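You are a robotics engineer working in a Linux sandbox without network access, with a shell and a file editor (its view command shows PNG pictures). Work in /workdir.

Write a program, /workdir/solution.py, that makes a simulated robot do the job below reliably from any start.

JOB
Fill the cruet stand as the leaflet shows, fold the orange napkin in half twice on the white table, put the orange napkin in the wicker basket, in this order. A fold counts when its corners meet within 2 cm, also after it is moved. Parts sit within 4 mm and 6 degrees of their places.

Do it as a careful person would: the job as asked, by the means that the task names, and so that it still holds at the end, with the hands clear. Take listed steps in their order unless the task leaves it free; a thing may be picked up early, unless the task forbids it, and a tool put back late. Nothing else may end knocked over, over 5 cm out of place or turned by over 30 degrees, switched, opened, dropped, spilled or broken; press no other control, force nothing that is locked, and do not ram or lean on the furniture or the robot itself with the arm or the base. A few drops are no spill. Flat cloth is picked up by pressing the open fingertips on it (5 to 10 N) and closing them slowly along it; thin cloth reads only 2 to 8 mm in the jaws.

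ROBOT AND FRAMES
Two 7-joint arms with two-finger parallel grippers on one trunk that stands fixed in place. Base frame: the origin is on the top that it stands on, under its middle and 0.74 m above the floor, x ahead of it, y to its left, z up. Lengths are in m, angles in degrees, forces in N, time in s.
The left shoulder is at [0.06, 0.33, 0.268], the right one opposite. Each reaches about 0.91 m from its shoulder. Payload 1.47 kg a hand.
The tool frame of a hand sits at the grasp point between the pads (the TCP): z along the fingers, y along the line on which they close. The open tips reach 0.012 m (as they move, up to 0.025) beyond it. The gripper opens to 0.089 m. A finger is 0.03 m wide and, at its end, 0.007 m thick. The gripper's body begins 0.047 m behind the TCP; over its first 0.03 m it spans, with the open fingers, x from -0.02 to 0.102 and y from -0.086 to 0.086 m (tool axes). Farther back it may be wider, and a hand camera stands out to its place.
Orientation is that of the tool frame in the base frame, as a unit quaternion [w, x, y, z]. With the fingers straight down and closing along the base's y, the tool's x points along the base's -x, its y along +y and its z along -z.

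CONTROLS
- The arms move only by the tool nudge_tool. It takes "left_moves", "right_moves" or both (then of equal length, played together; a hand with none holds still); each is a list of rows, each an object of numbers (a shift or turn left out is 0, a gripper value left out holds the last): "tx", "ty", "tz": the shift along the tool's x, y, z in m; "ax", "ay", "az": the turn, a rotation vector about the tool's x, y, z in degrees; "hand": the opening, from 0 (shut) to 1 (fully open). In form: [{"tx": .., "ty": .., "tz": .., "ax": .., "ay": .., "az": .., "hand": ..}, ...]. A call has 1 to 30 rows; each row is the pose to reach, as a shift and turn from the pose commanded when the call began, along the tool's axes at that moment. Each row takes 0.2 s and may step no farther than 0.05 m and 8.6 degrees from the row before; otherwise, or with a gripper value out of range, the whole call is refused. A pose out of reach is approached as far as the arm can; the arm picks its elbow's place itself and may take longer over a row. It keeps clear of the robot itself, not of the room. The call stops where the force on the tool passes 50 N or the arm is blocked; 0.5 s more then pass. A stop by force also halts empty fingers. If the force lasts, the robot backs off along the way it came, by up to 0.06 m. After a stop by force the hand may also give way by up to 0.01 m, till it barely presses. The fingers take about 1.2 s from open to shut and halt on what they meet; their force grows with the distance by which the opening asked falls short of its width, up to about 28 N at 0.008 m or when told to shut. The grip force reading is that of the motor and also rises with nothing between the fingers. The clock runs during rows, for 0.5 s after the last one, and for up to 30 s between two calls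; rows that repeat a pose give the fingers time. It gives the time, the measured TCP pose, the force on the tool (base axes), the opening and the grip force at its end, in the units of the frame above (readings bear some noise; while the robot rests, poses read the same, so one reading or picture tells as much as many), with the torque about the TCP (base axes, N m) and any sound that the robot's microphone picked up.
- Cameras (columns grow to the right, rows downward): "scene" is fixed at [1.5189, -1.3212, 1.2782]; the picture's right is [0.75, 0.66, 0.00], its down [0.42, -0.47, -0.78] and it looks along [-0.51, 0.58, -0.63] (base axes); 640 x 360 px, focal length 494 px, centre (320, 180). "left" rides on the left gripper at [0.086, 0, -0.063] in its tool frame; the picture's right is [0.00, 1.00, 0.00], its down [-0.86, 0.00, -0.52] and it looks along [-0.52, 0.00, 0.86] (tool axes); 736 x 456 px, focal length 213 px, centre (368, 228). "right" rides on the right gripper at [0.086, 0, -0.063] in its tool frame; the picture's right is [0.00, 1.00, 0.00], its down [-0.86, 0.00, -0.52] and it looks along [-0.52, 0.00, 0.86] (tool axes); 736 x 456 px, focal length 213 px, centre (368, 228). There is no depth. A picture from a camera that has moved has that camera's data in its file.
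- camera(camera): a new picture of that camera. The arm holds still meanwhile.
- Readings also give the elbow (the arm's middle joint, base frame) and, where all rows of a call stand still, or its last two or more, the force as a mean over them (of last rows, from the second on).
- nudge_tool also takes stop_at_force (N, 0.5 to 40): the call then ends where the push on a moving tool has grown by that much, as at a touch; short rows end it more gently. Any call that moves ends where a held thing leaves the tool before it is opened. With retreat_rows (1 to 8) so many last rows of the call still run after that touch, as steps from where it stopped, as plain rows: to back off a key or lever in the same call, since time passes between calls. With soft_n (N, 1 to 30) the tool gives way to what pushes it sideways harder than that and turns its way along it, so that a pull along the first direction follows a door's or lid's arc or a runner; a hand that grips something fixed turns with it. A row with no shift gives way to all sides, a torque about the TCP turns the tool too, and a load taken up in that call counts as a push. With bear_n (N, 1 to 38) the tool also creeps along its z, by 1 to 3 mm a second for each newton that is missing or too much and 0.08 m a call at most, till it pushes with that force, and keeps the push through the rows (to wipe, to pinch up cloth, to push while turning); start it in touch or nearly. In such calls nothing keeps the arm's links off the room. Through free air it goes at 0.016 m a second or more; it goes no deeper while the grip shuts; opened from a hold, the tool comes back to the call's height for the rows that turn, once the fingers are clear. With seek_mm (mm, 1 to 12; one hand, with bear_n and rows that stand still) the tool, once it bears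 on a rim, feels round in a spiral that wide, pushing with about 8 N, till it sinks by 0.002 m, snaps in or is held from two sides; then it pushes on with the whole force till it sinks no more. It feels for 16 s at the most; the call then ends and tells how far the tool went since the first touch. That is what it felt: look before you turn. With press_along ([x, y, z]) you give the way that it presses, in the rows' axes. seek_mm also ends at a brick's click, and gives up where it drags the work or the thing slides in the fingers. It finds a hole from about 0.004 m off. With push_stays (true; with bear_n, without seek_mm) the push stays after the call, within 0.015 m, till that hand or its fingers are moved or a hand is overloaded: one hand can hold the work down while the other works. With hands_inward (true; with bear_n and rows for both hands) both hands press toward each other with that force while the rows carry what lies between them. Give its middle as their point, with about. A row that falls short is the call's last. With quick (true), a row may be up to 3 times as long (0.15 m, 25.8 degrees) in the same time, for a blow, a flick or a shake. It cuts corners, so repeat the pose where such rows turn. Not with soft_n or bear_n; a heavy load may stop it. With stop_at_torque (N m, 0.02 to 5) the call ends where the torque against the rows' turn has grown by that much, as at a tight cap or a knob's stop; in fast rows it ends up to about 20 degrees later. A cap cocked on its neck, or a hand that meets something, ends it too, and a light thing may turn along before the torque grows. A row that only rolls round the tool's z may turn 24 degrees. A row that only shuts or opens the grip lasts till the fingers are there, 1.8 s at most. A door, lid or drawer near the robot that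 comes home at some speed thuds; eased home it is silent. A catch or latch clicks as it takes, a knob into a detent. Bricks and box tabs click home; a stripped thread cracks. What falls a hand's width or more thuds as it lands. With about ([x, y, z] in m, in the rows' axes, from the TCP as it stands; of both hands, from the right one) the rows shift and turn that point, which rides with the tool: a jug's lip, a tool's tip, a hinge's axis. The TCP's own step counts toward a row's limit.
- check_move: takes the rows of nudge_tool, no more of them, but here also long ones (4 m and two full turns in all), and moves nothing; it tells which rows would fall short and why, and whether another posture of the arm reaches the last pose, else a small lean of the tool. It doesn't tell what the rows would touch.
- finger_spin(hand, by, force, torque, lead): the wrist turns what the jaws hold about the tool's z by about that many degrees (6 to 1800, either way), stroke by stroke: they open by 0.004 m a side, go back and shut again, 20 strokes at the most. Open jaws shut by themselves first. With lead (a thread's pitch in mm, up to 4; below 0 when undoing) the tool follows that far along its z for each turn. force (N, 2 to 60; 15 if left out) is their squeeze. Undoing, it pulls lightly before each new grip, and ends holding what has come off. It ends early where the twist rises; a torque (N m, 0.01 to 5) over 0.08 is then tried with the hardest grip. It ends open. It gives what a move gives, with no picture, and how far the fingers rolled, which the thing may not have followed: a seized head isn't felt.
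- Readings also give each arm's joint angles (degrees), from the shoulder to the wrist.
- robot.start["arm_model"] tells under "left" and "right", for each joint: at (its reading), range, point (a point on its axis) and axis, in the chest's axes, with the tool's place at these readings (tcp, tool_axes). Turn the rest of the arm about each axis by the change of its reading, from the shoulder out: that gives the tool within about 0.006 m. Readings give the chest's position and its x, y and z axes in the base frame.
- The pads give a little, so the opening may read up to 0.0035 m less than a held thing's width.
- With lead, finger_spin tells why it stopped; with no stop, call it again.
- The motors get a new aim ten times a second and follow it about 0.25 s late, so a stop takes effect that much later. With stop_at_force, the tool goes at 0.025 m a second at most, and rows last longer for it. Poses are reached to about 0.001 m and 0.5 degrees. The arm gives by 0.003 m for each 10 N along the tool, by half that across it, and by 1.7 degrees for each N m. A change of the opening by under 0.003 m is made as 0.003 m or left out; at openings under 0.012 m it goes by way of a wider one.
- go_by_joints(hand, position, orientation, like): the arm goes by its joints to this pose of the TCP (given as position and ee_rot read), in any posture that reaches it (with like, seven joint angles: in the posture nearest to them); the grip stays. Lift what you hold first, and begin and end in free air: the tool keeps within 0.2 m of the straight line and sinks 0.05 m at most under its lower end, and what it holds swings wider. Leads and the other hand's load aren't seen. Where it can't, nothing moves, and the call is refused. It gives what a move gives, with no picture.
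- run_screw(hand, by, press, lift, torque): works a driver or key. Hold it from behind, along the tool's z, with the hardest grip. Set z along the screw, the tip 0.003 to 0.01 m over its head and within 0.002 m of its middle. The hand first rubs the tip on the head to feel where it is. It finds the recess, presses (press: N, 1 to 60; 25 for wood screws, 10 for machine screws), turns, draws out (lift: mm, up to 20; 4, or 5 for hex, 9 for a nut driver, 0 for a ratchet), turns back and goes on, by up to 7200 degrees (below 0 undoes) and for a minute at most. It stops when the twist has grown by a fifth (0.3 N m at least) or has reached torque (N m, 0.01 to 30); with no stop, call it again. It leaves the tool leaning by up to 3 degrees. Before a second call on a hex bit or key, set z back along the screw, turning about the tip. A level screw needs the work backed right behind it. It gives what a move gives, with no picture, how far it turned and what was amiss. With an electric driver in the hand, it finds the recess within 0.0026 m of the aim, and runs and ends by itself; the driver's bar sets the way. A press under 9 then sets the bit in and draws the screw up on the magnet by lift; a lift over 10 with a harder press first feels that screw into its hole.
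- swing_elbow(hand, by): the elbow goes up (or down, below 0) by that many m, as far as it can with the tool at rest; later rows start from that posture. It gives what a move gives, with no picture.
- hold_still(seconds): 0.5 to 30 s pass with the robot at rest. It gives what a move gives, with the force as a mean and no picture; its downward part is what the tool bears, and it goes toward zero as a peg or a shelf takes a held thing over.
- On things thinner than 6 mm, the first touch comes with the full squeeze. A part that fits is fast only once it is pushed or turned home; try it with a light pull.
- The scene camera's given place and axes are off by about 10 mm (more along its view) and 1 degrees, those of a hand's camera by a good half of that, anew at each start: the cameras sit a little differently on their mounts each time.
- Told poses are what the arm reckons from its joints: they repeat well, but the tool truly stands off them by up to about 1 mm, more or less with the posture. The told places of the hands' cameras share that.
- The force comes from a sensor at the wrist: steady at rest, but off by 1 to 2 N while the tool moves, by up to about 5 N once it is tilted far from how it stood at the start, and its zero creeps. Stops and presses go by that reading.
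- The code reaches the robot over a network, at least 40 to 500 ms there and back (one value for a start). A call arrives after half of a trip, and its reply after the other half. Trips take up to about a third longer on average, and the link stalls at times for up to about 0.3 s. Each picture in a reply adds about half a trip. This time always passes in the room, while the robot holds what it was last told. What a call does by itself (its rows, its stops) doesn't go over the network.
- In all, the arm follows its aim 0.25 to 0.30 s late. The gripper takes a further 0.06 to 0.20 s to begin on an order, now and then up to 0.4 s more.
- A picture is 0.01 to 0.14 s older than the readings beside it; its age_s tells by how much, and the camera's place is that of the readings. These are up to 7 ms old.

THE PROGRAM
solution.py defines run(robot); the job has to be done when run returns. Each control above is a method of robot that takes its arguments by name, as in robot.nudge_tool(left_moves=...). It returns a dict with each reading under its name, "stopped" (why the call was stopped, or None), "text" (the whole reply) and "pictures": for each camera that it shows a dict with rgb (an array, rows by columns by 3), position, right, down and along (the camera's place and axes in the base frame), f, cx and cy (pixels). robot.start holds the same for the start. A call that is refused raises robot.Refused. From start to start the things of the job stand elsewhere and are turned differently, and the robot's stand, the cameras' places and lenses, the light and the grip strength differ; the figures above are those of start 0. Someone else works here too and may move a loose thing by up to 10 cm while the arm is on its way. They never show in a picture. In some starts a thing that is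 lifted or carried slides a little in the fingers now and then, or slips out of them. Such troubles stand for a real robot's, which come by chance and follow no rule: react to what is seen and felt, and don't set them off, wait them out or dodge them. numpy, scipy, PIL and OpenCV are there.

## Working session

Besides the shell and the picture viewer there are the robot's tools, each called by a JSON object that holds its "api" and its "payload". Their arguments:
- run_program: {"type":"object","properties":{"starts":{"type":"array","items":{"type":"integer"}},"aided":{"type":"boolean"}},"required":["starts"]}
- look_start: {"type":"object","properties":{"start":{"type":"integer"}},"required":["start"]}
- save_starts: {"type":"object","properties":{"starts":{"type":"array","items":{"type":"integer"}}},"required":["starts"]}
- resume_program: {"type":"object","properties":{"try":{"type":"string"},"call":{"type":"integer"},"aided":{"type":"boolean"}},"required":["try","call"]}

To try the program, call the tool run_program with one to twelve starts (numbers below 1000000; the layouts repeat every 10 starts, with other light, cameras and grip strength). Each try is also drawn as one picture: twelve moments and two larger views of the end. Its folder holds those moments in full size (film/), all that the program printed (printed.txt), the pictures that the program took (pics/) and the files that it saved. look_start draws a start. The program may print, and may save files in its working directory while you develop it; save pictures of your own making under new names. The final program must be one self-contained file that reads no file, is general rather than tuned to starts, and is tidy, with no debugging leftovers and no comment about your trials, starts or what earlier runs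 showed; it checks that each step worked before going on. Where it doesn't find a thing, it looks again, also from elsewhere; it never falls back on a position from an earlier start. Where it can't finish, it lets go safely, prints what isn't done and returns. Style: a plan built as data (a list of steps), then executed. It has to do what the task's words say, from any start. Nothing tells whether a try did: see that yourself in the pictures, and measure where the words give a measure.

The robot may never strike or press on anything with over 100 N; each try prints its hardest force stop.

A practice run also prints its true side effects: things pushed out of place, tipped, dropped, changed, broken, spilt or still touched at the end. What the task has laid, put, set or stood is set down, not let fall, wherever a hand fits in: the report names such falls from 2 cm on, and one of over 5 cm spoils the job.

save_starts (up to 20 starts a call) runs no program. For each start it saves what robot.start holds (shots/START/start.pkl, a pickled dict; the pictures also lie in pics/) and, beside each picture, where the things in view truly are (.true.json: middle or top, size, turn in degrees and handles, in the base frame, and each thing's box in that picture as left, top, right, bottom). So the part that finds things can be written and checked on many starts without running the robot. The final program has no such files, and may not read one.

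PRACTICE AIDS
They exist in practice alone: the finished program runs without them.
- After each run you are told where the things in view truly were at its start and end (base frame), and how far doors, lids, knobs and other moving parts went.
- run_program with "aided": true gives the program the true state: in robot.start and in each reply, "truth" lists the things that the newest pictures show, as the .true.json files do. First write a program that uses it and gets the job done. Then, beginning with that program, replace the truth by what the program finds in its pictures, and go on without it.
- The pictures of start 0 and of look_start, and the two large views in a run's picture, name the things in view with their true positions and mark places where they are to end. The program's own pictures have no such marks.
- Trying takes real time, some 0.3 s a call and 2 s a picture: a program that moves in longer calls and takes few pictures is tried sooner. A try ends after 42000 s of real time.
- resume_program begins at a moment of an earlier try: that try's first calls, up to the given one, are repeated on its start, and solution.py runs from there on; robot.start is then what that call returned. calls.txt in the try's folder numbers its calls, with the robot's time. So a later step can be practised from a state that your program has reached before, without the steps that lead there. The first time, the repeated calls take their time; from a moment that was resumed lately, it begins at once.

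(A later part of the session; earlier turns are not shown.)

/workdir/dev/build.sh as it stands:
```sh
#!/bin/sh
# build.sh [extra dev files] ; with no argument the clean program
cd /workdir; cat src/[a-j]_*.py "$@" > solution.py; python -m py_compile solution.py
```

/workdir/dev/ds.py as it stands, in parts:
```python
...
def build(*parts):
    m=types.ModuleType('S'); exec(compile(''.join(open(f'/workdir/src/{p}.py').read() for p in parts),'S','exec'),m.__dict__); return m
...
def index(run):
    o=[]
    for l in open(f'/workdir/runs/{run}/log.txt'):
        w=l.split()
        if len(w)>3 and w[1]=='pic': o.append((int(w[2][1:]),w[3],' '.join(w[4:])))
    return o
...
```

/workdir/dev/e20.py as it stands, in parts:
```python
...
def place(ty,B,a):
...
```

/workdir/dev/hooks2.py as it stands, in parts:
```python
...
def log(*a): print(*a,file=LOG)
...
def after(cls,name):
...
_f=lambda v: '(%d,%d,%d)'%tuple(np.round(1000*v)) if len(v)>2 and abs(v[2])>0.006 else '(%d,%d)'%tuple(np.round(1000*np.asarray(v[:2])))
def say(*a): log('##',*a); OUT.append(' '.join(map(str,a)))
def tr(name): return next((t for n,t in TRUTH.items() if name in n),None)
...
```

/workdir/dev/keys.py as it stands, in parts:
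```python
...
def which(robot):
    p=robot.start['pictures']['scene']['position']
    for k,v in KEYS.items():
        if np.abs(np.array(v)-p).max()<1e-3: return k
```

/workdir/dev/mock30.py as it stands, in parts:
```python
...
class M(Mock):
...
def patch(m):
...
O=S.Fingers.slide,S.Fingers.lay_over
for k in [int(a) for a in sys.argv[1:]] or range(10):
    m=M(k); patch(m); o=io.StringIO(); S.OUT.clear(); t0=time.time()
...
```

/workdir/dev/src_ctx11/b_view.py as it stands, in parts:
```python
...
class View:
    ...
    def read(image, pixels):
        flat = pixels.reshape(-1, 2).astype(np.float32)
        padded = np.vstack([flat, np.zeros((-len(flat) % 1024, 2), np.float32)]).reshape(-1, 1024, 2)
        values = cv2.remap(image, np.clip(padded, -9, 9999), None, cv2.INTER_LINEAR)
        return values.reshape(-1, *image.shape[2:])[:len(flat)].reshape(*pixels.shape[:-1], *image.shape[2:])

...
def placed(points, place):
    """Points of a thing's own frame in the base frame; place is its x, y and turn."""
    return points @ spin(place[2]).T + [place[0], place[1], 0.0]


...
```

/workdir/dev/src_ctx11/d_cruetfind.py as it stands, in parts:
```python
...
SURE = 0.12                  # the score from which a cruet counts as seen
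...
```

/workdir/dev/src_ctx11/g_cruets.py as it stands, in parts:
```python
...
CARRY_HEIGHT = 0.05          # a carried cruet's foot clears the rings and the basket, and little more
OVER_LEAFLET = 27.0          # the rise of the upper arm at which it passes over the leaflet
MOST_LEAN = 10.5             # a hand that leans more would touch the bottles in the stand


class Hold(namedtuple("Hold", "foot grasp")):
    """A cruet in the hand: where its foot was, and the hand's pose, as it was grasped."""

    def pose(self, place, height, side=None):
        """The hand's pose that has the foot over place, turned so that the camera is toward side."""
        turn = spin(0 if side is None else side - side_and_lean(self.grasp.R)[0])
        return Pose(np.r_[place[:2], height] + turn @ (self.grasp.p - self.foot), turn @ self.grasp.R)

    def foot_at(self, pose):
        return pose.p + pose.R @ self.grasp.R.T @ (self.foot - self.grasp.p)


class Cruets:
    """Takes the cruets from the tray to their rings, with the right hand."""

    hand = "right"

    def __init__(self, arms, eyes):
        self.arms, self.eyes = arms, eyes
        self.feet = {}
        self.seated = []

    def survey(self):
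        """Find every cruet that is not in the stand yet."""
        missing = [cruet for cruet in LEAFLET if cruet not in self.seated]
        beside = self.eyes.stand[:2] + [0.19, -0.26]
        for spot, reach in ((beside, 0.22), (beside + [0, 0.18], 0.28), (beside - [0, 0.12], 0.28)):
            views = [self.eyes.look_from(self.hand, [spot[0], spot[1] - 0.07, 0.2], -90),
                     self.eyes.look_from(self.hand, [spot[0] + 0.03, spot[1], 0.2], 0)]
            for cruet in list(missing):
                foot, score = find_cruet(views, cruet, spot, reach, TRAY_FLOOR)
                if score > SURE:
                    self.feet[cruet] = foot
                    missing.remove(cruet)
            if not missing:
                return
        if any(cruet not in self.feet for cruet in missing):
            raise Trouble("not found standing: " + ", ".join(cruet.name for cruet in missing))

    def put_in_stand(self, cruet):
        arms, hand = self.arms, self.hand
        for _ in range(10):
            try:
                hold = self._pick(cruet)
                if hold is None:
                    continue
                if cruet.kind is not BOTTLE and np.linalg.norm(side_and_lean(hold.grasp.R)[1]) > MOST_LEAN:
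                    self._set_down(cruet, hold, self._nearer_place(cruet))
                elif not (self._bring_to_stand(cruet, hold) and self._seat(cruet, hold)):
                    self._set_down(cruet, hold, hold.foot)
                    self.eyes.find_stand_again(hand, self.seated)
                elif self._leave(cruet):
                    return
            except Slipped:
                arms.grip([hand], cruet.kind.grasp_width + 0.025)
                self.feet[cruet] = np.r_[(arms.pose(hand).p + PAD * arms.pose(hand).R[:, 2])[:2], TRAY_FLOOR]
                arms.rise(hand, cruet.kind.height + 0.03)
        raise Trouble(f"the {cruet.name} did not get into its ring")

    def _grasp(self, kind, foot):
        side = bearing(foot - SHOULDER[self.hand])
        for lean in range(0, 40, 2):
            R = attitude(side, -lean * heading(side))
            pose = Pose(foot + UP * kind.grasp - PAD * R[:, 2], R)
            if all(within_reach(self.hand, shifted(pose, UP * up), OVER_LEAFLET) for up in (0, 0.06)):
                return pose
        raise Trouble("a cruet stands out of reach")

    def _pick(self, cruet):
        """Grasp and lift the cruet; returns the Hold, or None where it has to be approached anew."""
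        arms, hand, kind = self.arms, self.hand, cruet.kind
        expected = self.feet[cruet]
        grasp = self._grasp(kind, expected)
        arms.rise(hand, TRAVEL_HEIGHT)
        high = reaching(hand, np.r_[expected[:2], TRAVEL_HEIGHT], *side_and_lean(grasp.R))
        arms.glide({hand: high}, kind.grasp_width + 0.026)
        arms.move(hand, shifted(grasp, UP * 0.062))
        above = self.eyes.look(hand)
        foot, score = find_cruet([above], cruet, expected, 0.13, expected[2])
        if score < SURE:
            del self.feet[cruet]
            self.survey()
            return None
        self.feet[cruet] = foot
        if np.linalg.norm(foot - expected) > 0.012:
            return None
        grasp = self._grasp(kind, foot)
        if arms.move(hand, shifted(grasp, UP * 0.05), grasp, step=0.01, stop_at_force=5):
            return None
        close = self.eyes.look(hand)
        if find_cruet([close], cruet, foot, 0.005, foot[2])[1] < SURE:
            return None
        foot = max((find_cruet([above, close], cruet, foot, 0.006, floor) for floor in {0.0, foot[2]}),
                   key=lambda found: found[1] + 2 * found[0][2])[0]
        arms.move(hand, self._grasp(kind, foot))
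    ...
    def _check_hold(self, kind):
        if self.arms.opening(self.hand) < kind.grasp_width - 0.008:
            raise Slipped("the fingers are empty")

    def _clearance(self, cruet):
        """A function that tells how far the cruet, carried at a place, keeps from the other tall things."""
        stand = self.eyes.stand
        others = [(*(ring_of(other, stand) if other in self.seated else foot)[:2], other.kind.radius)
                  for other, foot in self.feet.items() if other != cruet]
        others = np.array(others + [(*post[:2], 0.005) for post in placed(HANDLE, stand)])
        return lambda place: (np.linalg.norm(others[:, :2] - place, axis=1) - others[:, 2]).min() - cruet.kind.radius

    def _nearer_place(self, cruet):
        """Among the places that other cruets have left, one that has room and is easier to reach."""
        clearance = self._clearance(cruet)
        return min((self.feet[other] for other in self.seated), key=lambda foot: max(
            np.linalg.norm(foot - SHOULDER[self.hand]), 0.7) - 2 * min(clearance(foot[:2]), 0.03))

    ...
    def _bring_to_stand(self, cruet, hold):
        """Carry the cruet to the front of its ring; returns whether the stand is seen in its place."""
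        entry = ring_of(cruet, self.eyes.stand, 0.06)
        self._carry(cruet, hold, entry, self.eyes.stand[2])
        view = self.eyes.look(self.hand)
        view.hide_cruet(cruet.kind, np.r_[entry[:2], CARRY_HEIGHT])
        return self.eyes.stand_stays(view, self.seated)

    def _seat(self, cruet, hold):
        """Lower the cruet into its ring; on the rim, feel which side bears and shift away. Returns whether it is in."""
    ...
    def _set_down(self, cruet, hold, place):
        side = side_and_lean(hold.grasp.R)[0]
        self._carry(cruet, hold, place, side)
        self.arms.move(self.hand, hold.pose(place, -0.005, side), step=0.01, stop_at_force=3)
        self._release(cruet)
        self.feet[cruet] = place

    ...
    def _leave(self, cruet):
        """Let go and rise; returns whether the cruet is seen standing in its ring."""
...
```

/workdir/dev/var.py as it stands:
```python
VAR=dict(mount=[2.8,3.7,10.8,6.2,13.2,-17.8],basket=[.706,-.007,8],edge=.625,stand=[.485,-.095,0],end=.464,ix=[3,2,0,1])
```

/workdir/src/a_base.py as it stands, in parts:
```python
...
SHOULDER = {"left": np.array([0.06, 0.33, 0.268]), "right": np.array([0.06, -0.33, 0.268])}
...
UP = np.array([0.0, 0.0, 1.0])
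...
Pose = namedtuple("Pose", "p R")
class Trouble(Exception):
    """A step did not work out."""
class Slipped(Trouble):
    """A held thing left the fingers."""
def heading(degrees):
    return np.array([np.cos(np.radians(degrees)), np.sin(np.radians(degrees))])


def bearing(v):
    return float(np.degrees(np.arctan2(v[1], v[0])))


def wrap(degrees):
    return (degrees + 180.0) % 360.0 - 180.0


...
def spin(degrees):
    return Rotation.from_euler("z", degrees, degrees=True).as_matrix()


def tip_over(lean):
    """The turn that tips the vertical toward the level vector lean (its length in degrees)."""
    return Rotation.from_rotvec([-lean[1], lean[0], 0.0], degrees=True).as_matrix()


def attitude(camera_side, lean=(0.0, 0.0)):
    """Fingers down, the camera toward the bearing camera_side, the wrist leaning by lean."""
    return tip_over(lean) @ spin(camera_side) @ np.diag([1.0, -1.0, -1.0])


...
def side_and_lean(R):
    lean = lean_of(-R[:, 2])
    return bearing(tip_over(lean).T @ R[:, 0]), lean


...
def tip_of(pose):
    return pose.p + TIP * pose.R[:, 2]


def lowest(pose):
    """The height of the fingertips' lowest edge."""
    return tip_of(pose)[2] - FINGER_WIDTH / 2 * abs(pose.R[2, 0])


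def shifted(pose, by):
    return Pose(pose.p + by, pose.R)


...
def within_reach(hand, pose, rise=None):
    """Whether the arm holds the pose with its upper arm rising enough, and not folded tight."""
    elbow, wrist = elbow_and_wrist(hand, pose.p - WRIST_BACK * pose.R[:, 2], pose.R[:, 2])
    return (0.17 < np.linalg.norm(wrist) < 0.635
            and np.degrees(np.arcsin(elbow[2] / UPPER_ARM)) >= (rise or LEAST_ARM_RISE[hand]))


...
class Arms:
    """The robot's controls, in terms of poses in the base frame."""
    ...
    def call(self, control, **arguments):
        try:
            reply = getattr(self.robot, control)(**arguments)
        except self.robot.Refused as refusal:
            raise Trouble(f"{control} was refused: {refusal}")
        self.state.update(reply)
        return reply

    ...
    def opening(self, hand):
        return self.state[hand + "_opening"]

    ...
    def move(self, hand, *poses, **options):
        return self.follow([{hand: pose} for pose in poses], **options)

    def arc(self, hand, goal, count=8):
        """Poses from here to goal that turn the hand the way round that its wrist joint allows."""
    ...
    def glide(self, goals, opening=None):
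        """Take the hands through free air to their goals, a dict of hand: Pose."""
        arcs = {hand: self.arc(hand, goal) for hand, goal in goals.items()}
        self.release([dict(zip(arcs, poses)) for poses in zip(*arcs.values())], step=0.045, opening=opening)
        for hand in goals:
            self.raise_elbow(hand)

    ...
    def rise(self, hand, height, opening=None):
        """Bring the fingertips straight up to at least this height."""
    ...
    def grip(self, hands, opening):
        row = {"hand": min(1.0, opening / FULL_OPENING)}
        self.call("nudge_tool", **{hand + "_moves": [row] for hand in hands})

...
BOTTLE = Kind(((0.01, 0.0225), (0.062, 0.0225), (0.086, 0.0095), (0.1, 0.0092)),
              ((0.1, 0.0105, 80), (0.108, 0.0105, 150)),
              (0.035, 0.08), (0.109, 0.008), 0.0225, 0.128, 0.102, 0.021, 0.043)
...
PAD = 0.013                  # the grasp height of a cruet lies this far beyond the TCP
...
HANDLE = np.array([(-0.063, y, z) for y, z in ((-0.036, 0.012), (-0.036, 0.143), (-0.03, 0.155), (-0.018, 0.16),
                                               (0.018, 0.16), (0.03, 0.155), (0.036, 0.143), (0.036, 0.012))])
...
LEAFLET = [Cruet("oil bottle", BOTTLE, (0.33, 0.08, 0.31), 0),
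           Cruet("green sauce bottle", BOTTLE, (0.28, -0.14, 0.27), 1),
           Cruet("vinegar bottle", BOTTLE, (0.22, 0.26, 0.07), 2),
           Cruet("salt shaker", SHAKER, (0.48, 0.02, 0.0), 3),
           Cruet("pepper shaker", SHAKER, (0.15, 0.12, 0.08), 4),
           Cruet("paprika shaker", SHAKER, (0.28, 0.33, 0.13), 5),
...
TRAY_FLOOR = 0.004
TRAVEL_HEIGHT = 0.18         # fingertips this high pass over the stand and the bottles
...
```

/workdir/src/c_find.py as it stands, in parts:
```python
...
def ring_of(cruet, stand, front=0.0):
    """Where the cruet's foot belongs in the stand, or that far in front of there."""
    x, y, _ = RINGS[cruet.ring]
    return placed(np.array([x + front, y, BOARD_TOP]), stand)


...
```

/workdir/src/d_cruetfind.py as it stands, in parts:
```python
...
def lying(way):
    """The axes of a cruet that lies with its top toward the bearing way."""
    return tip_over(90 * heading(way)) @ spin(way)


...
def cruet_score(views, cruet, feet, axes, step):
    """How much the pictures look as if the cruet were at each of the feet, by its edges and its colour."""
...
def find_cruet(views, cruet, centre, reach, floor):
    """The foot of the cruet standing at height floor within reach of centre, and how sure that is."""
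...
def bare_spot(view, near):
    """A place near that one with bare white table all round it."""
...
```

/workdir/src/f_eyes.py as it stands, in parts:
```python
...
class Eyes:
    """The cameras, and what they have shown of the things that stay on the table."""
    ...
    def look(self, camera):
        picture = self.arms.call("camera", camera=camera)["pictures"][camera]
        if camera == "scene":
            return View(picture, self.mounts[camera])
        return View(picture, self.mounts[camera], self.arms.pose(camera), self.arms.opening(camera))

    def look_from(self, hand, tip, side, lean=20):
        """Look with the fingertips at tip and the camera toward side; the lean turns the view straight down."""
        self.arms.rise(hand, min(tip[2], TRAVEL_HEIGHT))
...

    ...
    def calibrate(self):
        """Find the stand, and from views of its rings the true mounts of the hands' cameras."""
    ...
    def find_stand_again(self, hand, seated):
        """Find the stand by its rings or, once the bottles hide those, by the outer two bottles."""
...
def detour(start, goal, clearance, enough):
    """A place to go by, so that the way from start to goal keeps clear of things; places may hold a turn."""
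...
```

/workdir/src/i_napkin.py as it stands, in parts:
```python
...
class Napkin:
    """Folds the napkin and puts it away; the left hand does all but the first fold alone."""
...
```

View /tmp/a.png

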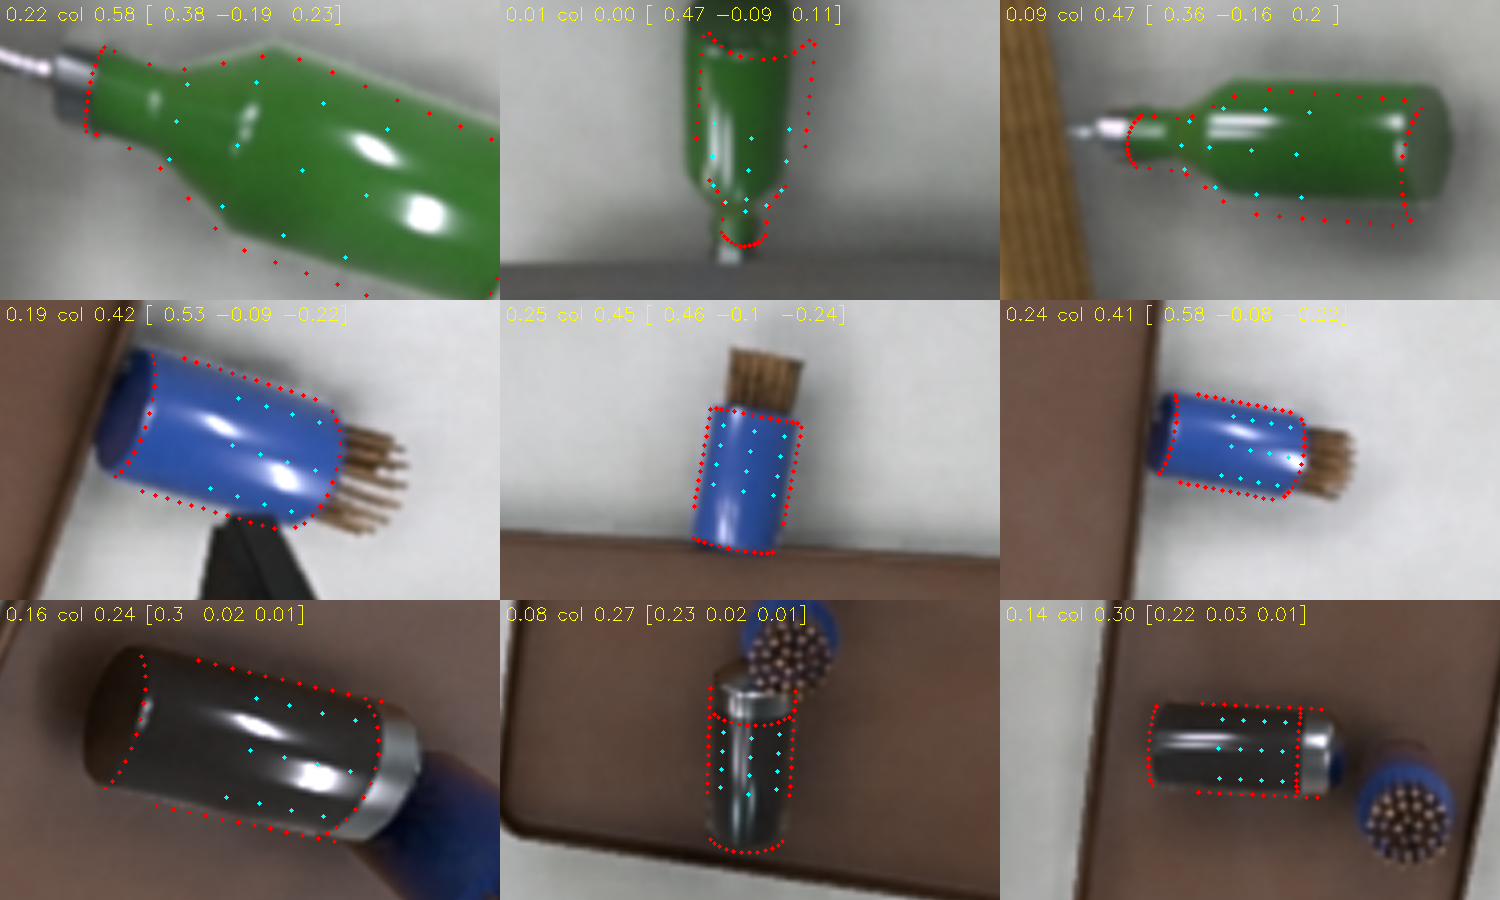

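```bash
cd /workdir && python - <<'E'
p='src/g_cruets.py'; s=open(p).read()
s=s.replace('''would touch the bottles in the stand

''','''would touch the bottles in the stand
LANE = -135.0                # a fallen cruet is laid with its top this way, where the hand has room to lean

# How a hand sits on a lying cruet: its camera toward the top (turn 0) or the foot (180), leaning toward
# the top by pitch, and rolled about the cruet.
Style = namedtuple("Style", "turn pitch roll")
FROM_ABOVE = [Style(*angles) for angles in itertools.product((0, 180), range(-20, 21, 10), range(-21, 22, 7))]
FOR_TIPPING = Style(180, 55, 0)


def hand_room(pose, opening, rods):
    """How far the hand keeps from upright rods, each x, y, radius and top."""
    balls = [(0.092, 0, -0.068, 0.028), (0.05, 0, -0.09, 0.025), (-0.03, 0, -0.105, 0.035), (0, 0, -0.07, 0.025),
             (0, 0, -0.13, 0.04), (0, 0, -0.19, 0.04)]
    for side in (-1, 1):
        balls += [(x, side * (opening / 2 + 0.003), 0.01, 0.007) for x in (-0.008, 0.008)]
        balls += [(0, side * (opening / 2 + 0.006), -0.02, 0.015), (0, side * (0.034 + 0.38 * opening), -0.066, 0.02)]
    balls = np.array(balls)
    centres = pose.p + balls[:, :3] @ pose.R.T
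    aside = np.linalg.norm(centres[:, None, :2] - rods[:, :2], axis=2) - rods[:, 2]
    return (np.hypot(np.maximum(aside, 0), np.maximum(centres[:, 2:] - rods[:, 3], 0)) - balls[:, 3:]).min()


def fallen_grasp(kind, waist, way, style):
    """The pose that has the pads round a lying cruet's waist, and the fingertips off the table."""
    tilt = Rotation.from_euler("yx", [style.pitch, style.roll], degrees=True).as_matrix()
    R = spin(way) @ tilt @ attitude(style.turn)
    pose = Pose(waist - PAD * R[:, 2], R)
    gap = lowest(pose) - abs(R[2, 1]) * (kind.radius + 0.016)
    return shifted(pose, UP * max(0.0, TRAY_FLOOR + 0.001 - gap))

''')
old=s[s.index('        self.feet = {}\n'):s.index('    def _grasp(self')]
new='''        self.feet = {}
        self.seated = []
        self.spare = None

    def _spots(self):
        beside = self.eyes.stand[:2] + [0.19, -0.26]
        return beside, beside + [0, 0.18], beside - [0, 0.12]

    def _views(self, spot):
        return [self.eyes.look_from(self.hand, [spot[0], spot[1] - 0.07, 0.2], -90),
                self.eyes.look_from(self.hand, [spot[0] + 0.03, spot[1], 0.2], 0)]

    def survey(self):
        """Find every cruet, and a bare place beside them."""
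        for spot in self._spots():
            views = self._views(spot)
            if self.spare is None:
                self.spare = bare_spot(views[0], spot - [0.1, 0.13])
            for cruet in LEAFLET:
                if cruet not in self.feet:
                    foot, score = find_cruet(views, cruet, spot, 0.24, TRAY_FLOOR)
                    if score > SURE:
                        self.feet[cruet] = foot
            if len(self.feet) == len(LEAFLET):
                return
        raise Trouble("not found: " + ", ".join(cruet.name for cruet in LEAFLET if cruet not in self.feet))

    def put_in_stand(self, cruet):
        arms, hand = self.arms, self.hand
        for attempt in range(8):
            try:
                if attempt:
                    self._find_again(cruet)
                hold = self._pick(cruet)
                if hold and cruet.kind is not BOTTLE and np.linalg.norm(side_and_lean(hold.grasp.R)[1]) > MOST_LEAN:
                    self._set_down(cruet, hold, self._nearer_place(cruet))
                    hold = self._pick(cruet)
                if not hold:
                    continue
                if not (self._bring_to_stand(cruet, hold) and self._seat(cruet, hold)):
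                    self._set_down(cruet, hold, hold.foot)
                    self.eyes.find_stand_again(hand, self.seated)
                elif self._leave(cruet):
                    return
            except Slipped:
                arms.grip([hand], 2 * cruet.kind.radius + 0.014)
                self.feet[cruet] = np.r_[tip_of(arms.pose(hand))[:2], TRAY_FLOOR]
        raise Trouble(f"the {cruet.name} did not get into its ring")

    def _find_again(self, cruet):
        """Look for the cruet, first where it was last; if it has fallen over, stand it up."""
        for spot in (self.feet[cruet][:2], *self._spots()):
            views = self._views(spot)
            foot, stands = find_cruet(views, cruet, spot, 0.2, TRAY_FLOOR)
            waist, way, lies = find_fallen(views, cruet, spot, 0.2)
            if max(stands, lies) > SURE:
                self.feet[cruet] = foot if stands >= lies else self._stand_up(cruet, waist, way)
                return
        raise Trouble(f"the {cruet.name} is nowhere to be seen")

    def _stand_up(self, cruet, waist, way):
        """Lay a fallen cruet on the spare place, take it anew and tip it upright; returns its foot."""
        arms, hand, kind = self.arms, self.hand, cruet.kind
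        for _ in range(6):
            ready = np.linalg.norm(waist[:2] - self.spare) < 0.03 and abs(wrap(way - LANE)) < 20
            style = FOR_TIPPING if ready else self._roomiest_style(cruet, waist, way)
            expected = fallen_grasp(kind, waist, way, style)
            arms.rise(hand, TRAVEL_HEIGHT)
            arms.glide({hand: shifted(expected, UP * 0.16)}, 2 * kind.radius + 0.018)
            arms.move(hand, shifted(expected, UP * 0.09))
            planned, (waist, way, score) = way, find_fallen([self.eyes.look(hand)], cruet, waist, 0.08)
            grasp = fallen_grasp(kind, waist, way, style)
            if score < SURE:
                break
            if np.linalg.norm(grasp.p - expected.p) > 0.02 or abs(wrap(way - planned)) > 25:
                continue
            arms.move(hand, shifted(grasp, UP * 0.06), grasp, step=0.01, stop_at_force=4)
            if arms.pose(hand).p[2] > grasp.p[2] + 0.6 * kind.radius:
                break
            arms.grip([hand], 0.0)
            if abs(arms.opening(hand) - 2 * kind.radius) > 0.006:
                raise Slipped("the fingers missed")
            if ready:
                R = attitude(LANE, (90 - style.pitch) * heading(LANE))
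                self._put_on_spare(cruet, Pose(np.r_[self.spare, kind.waist] - PAD * R[:, 2], R))
                return np.r_[self.spare, 0.0]
            waist, way = np.r_[self.spare, kind.radius], LANE
            self._put_on_spare(cruet, fallen_grasp(kind, waist, way, style._replace(roll=0)))
        return np.r_[waist[:2], TRAY_FLOOR]

    def _roomiest_style(self, cruet, waist, way):
        rods, outward = self._rods(cruet), bearing(waist - SHOULDER[self.hand])

        def merit(style):
            grasp = fallen_grasp(cruet.kind, waist, way, style)
            if abs(wrap(way + style.turn - outward)) > 150 or not all(
                    within_reach(self.hand, shifted(grasp, UP * up), OVER_LEAFLET - 3) for up in (0, 0.16)):
                return -np.inf
            room = hand_room(grasp, 2 * cruet.kind.radius + 0.018, rods)
            return min(room, 0.012) - 1e-4 * (abs(style.pitch) + 2 * abs(style.roll))

        style = max(FROM_ABOVE, key=merit)
        if merit(style) < -0.01:
            raise Trouble(f"the {cruet.name} has fallen where the hand cannot get at it")
        return style

    def _put_on_spare(self, cruet, goal):
        """Take a cruet held by its waist over what stands in the way, set it down at goal and let go."""
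        arms, hand, rods = self.arms, self.hand, self._rods(cruet)
        start = arms.pose(hand)
        near = KDTree(np.linspace(start.p[:2], goal.p[:2], 12)).query(rods[:, :2])[0] < 0.11
        travel = np.linalg.norm((goal.p - start.p)[:2]) > 0.05
        lift = UP * (max(rods[near, 3], default=0.035) + 0.015 if travel else 0.035)
        arms.move(hand, shifted(start, lift), step=0.01)
        arms.move(hand, *arms.arc(hand, shifted(goal, lift if travel else UP * 0.025)), step=0.02)
        arms.move(hand, shifted(goal, -UP * 0.015), step=0.01, stop_at_force=3)
        self._check_hold(cruet.kind)
        arms.grip([hand], 2 * cruet.kind.radius + 0.018)

'''
s=s.replace(old,new)
old=s[s.index('        arms.move(hand, shifted(grasp, UP * 0.062))'):s.index('        grasp = self._grasp(kind, foot)')]
new='''        if arms.move(hand, shifted(grasp, UP * 0.062), stop_at_force=8):
            return None
        above = self.eyes.look(hand)
        foot, score = find_cruet([above], cruet, expected, 0.03, expected[2])
        if score < SURE or np.linalg.norm(foot - expected) > 0.012:
            return None
        self.feet[cruet] = foot
'''
s=s.replace(old,new)
old=s[s.index('    def _clearance(self'):s.index('    def _nearer_place')]
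new='''    def _rods(self, cruet):
        """The tall things other than the cruet, as upright rods: x, y, radius and top."""
        stand = self.eyes.stand
        rods = [(x, y, 0.005, top) for x, y, top in placed(HANDLE, stand)]
        for other, foot in self.feet.items():
            if other != cruet:
                (x, y, z), kind = ring_of(other, stand) if other in self.seated else foot, other.kind
                rods += [(x, y, kind.radius, z + min(kind.height, 0.075)), (x, y, 0.011, z + kind.height)]
        return np.array(rods)

    def _clearance(self, cruet):
        """A function that tells how far the cruet, carried at a place, keeps from the other tall things."""
        rods = self._rods(cruet)
        return lambda place: (np.linalg.norm(rods[:, :2] - place, axis=1) - rods[:, 2]).min() - cruet.kind.radius

'''
s=s.replace(old,new)
open(p,'w').write(s)
E
cat > dev/e35.py <<'E'

# topple every cruet once; recovery by truth (if VAR['truth'])
Napkin.fold_once=Napkin.fold_again=Napkin.put_in_basket=lambda s:None
RNG=[None]; DONE=set(); _bs=Cruets._bring_to_stand
def _drop(s,c,hold):
    if c in DONE or c.ring not in VAR['rings'][K[0]%len(VAR['rings'])]: return _bs(s,c,hold)
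    DONE.add(c); r=RNG[0]; a=s.arms; entry=ring_of(c,s.eyes.stand,0.06)
    via=detour(hold.foot[:2],entry[:2],s._clearance(c),.03); t=r.uniform(0,1); place=hold.foot[:2]+(via-hold.foot[:2])*t
    P=hold.pose(place,0.03); a.move('right',hold.pose(place,CARRY_HEIGHT),step=.025)
    cl=s._clearance(c); ds=[d for d in r.uniform(0,360,40) if cl(place+heading(d)*c.kind.height*.7)>0.004 and abs(wrap(d-bearing(place-SHOULDER['right'][:2])))>70 and place[0]+heading(d)[0]*c.kind.height>.57] or [90]
    T=tip_over(heading(ds[0])*-VAR['tilt']); g=tip_of(P); a.move('right',Pose(g+T.T@(P.p-g),T.T@P.R),step=.02)
    a.grip(['right'],.075); a.call('hold_still',seconds=1.5); a.call('camera',camera='scene')
    raise Slipped('test')
Cruets._bring_to_stand=_drop
_ff,_fc=find_fallen,find_cruet
LAST={}
def find_fallen(views,c,centre,reach):
    w,way,sc=_ff(views,c,centre,reach); t=tr(c.name); mid=w+lying(way)[:,2]*(c.kind.height/2-c.kind.waist)
    log('## fallen',c.name,t,_f((mid-t['centre'])[:2]),round(way),round(sc,2))
    if not VAR['truth']: return w,way,sc
    if t['tilt']<45: return w,way,0
    ways=[t['yaw']+d for d in (90,-90,0,180)]; C=np.array(t['centre'])
    best=max(((cruet_score(views,c,(C-lying(y+e)[:,2]*c.kind.height/2)[None],lying(y+e),.002)[0],y+e) for y in range(0,360,4) for e in (0,)))[1]
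    return C+lying(best)[:,2]*(c.kind.waist-c.kind.height/2),wrap(best),1.0
@after(Cruets,'_roomiest_style')
def _(s,r,c,w,way): t=tr(c.name); say(c.name[:5],'lies',t['centre'],t['tilt'],round(way),tuple(r) if not isinstance(r,Trouble) else r)
@after(Cruets,'_stand_up')
def _(s,r,c,w,way): s.arms.call('camera',camera='scene'); t=tr(c.name); say('up:',t['tilt'],r if isinstance(r,Trouble) else _f(r[:2]-t['centre'][:2]),'|')
K=[0]; _run2=run
def run(robot):
    K[0]=which(robot) or 0; RNG[0]=np.random.default_rng(K[0]+VAR['seed']); _run2(robot)
E
cat > dev/v.sh <<'E'
#!/bin/sh
# v.sh experiment 'dict(...)'
cd /workdir; echo "VAR=$2" > dev/var.py; dev/build.sh dev/hooks2.py dev/keys.py dev/var.py dev/$1.py
E
cat > dev/mock31.py <<'E'
exec(open('/workdir/dev/mock30.py').read().split("for k in [int(a)")[0])
for k in [int(a) for a in sys.argv[1:]] or range(10):
    m=M(k); patch(m); S.bare_spot=lambda v,near:near; arms=S.Arms(m); eyes=S.Eyes(arms); eyes.calibrate(); C=S.Cruets(arms,eyes); C.survey(); rng=np.random.default_rng(k); out=[]; m.near={}
    S.find_fallen=lambda v,c,w,r:(w,WAY[0] if np.linalg.norm(w[:2]-C.spare)>.001 else S.LANE,1)
    for c in S.LEAFLET:
        S.Arms.opening=lambda s,h:2*c.kind.radius
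        WAY=[rng.uniform(-180,180)]; w=np.r_[C.feet[c][:2]+rng.uniform(-.02,.02,2),c.kind.radius+.002]
        try: out.append((round(WAY[0]),tuple(C._roomiest_style(c,w,WAY[0])))); C._stand_up(c,w,WAY[0])
        except S.Trouble as e: out.append(str(e))
        C.seated.append(c)
    print(k,out,m.near)
E
dev/build.sh dev/hooks2.py && python dev/mock31.py 2 3 8 0 | cut -c1-900
```

```text
2 [(-86, (0, -20, 0)), (-147, (0, 0, 0)), (-112, (0, 0, 0)), (57, (0, 0, 0)), (-24, (0, -10, 0)), (48, (0, 0, 0)), (-39, (0, 0, 0))] {}
3 [(-149, (180, -10, 0)), (30, (0, -10, -7)), (-8, (0, 0, 0)), (-139, (0, 0, 0)), (-25, (0, -20, 0)), (164, (180, 0, 0)), (71, (0, 0, 0))] {}
8 [(-62, (0, 0, 21)), (104, (0, 0, -14)), (-22, (0, -20, 0)), (-8, (0, -10, 0)), (-113, (0, 0, 14)), (-28, (0, 0, 0)), (38, (0, -10, 0))] {}
0 [(49, (0, 10, 0)), (-174, (180, 10, 0)), (38, (0, 0, 0)), (157, (180, 0, 0)), (129, (0, 0, -7)), (-117, (0, 0, 0)), (-72, (0, 0, 0))] {}
```

```bash
cd /workdir && dev/v.sh e35 "dict(truth=True,seed=0,tilt=30,rings=[[0,3,6],[1,4,5],[2,3,4]])"
```

```text
(no output)
```

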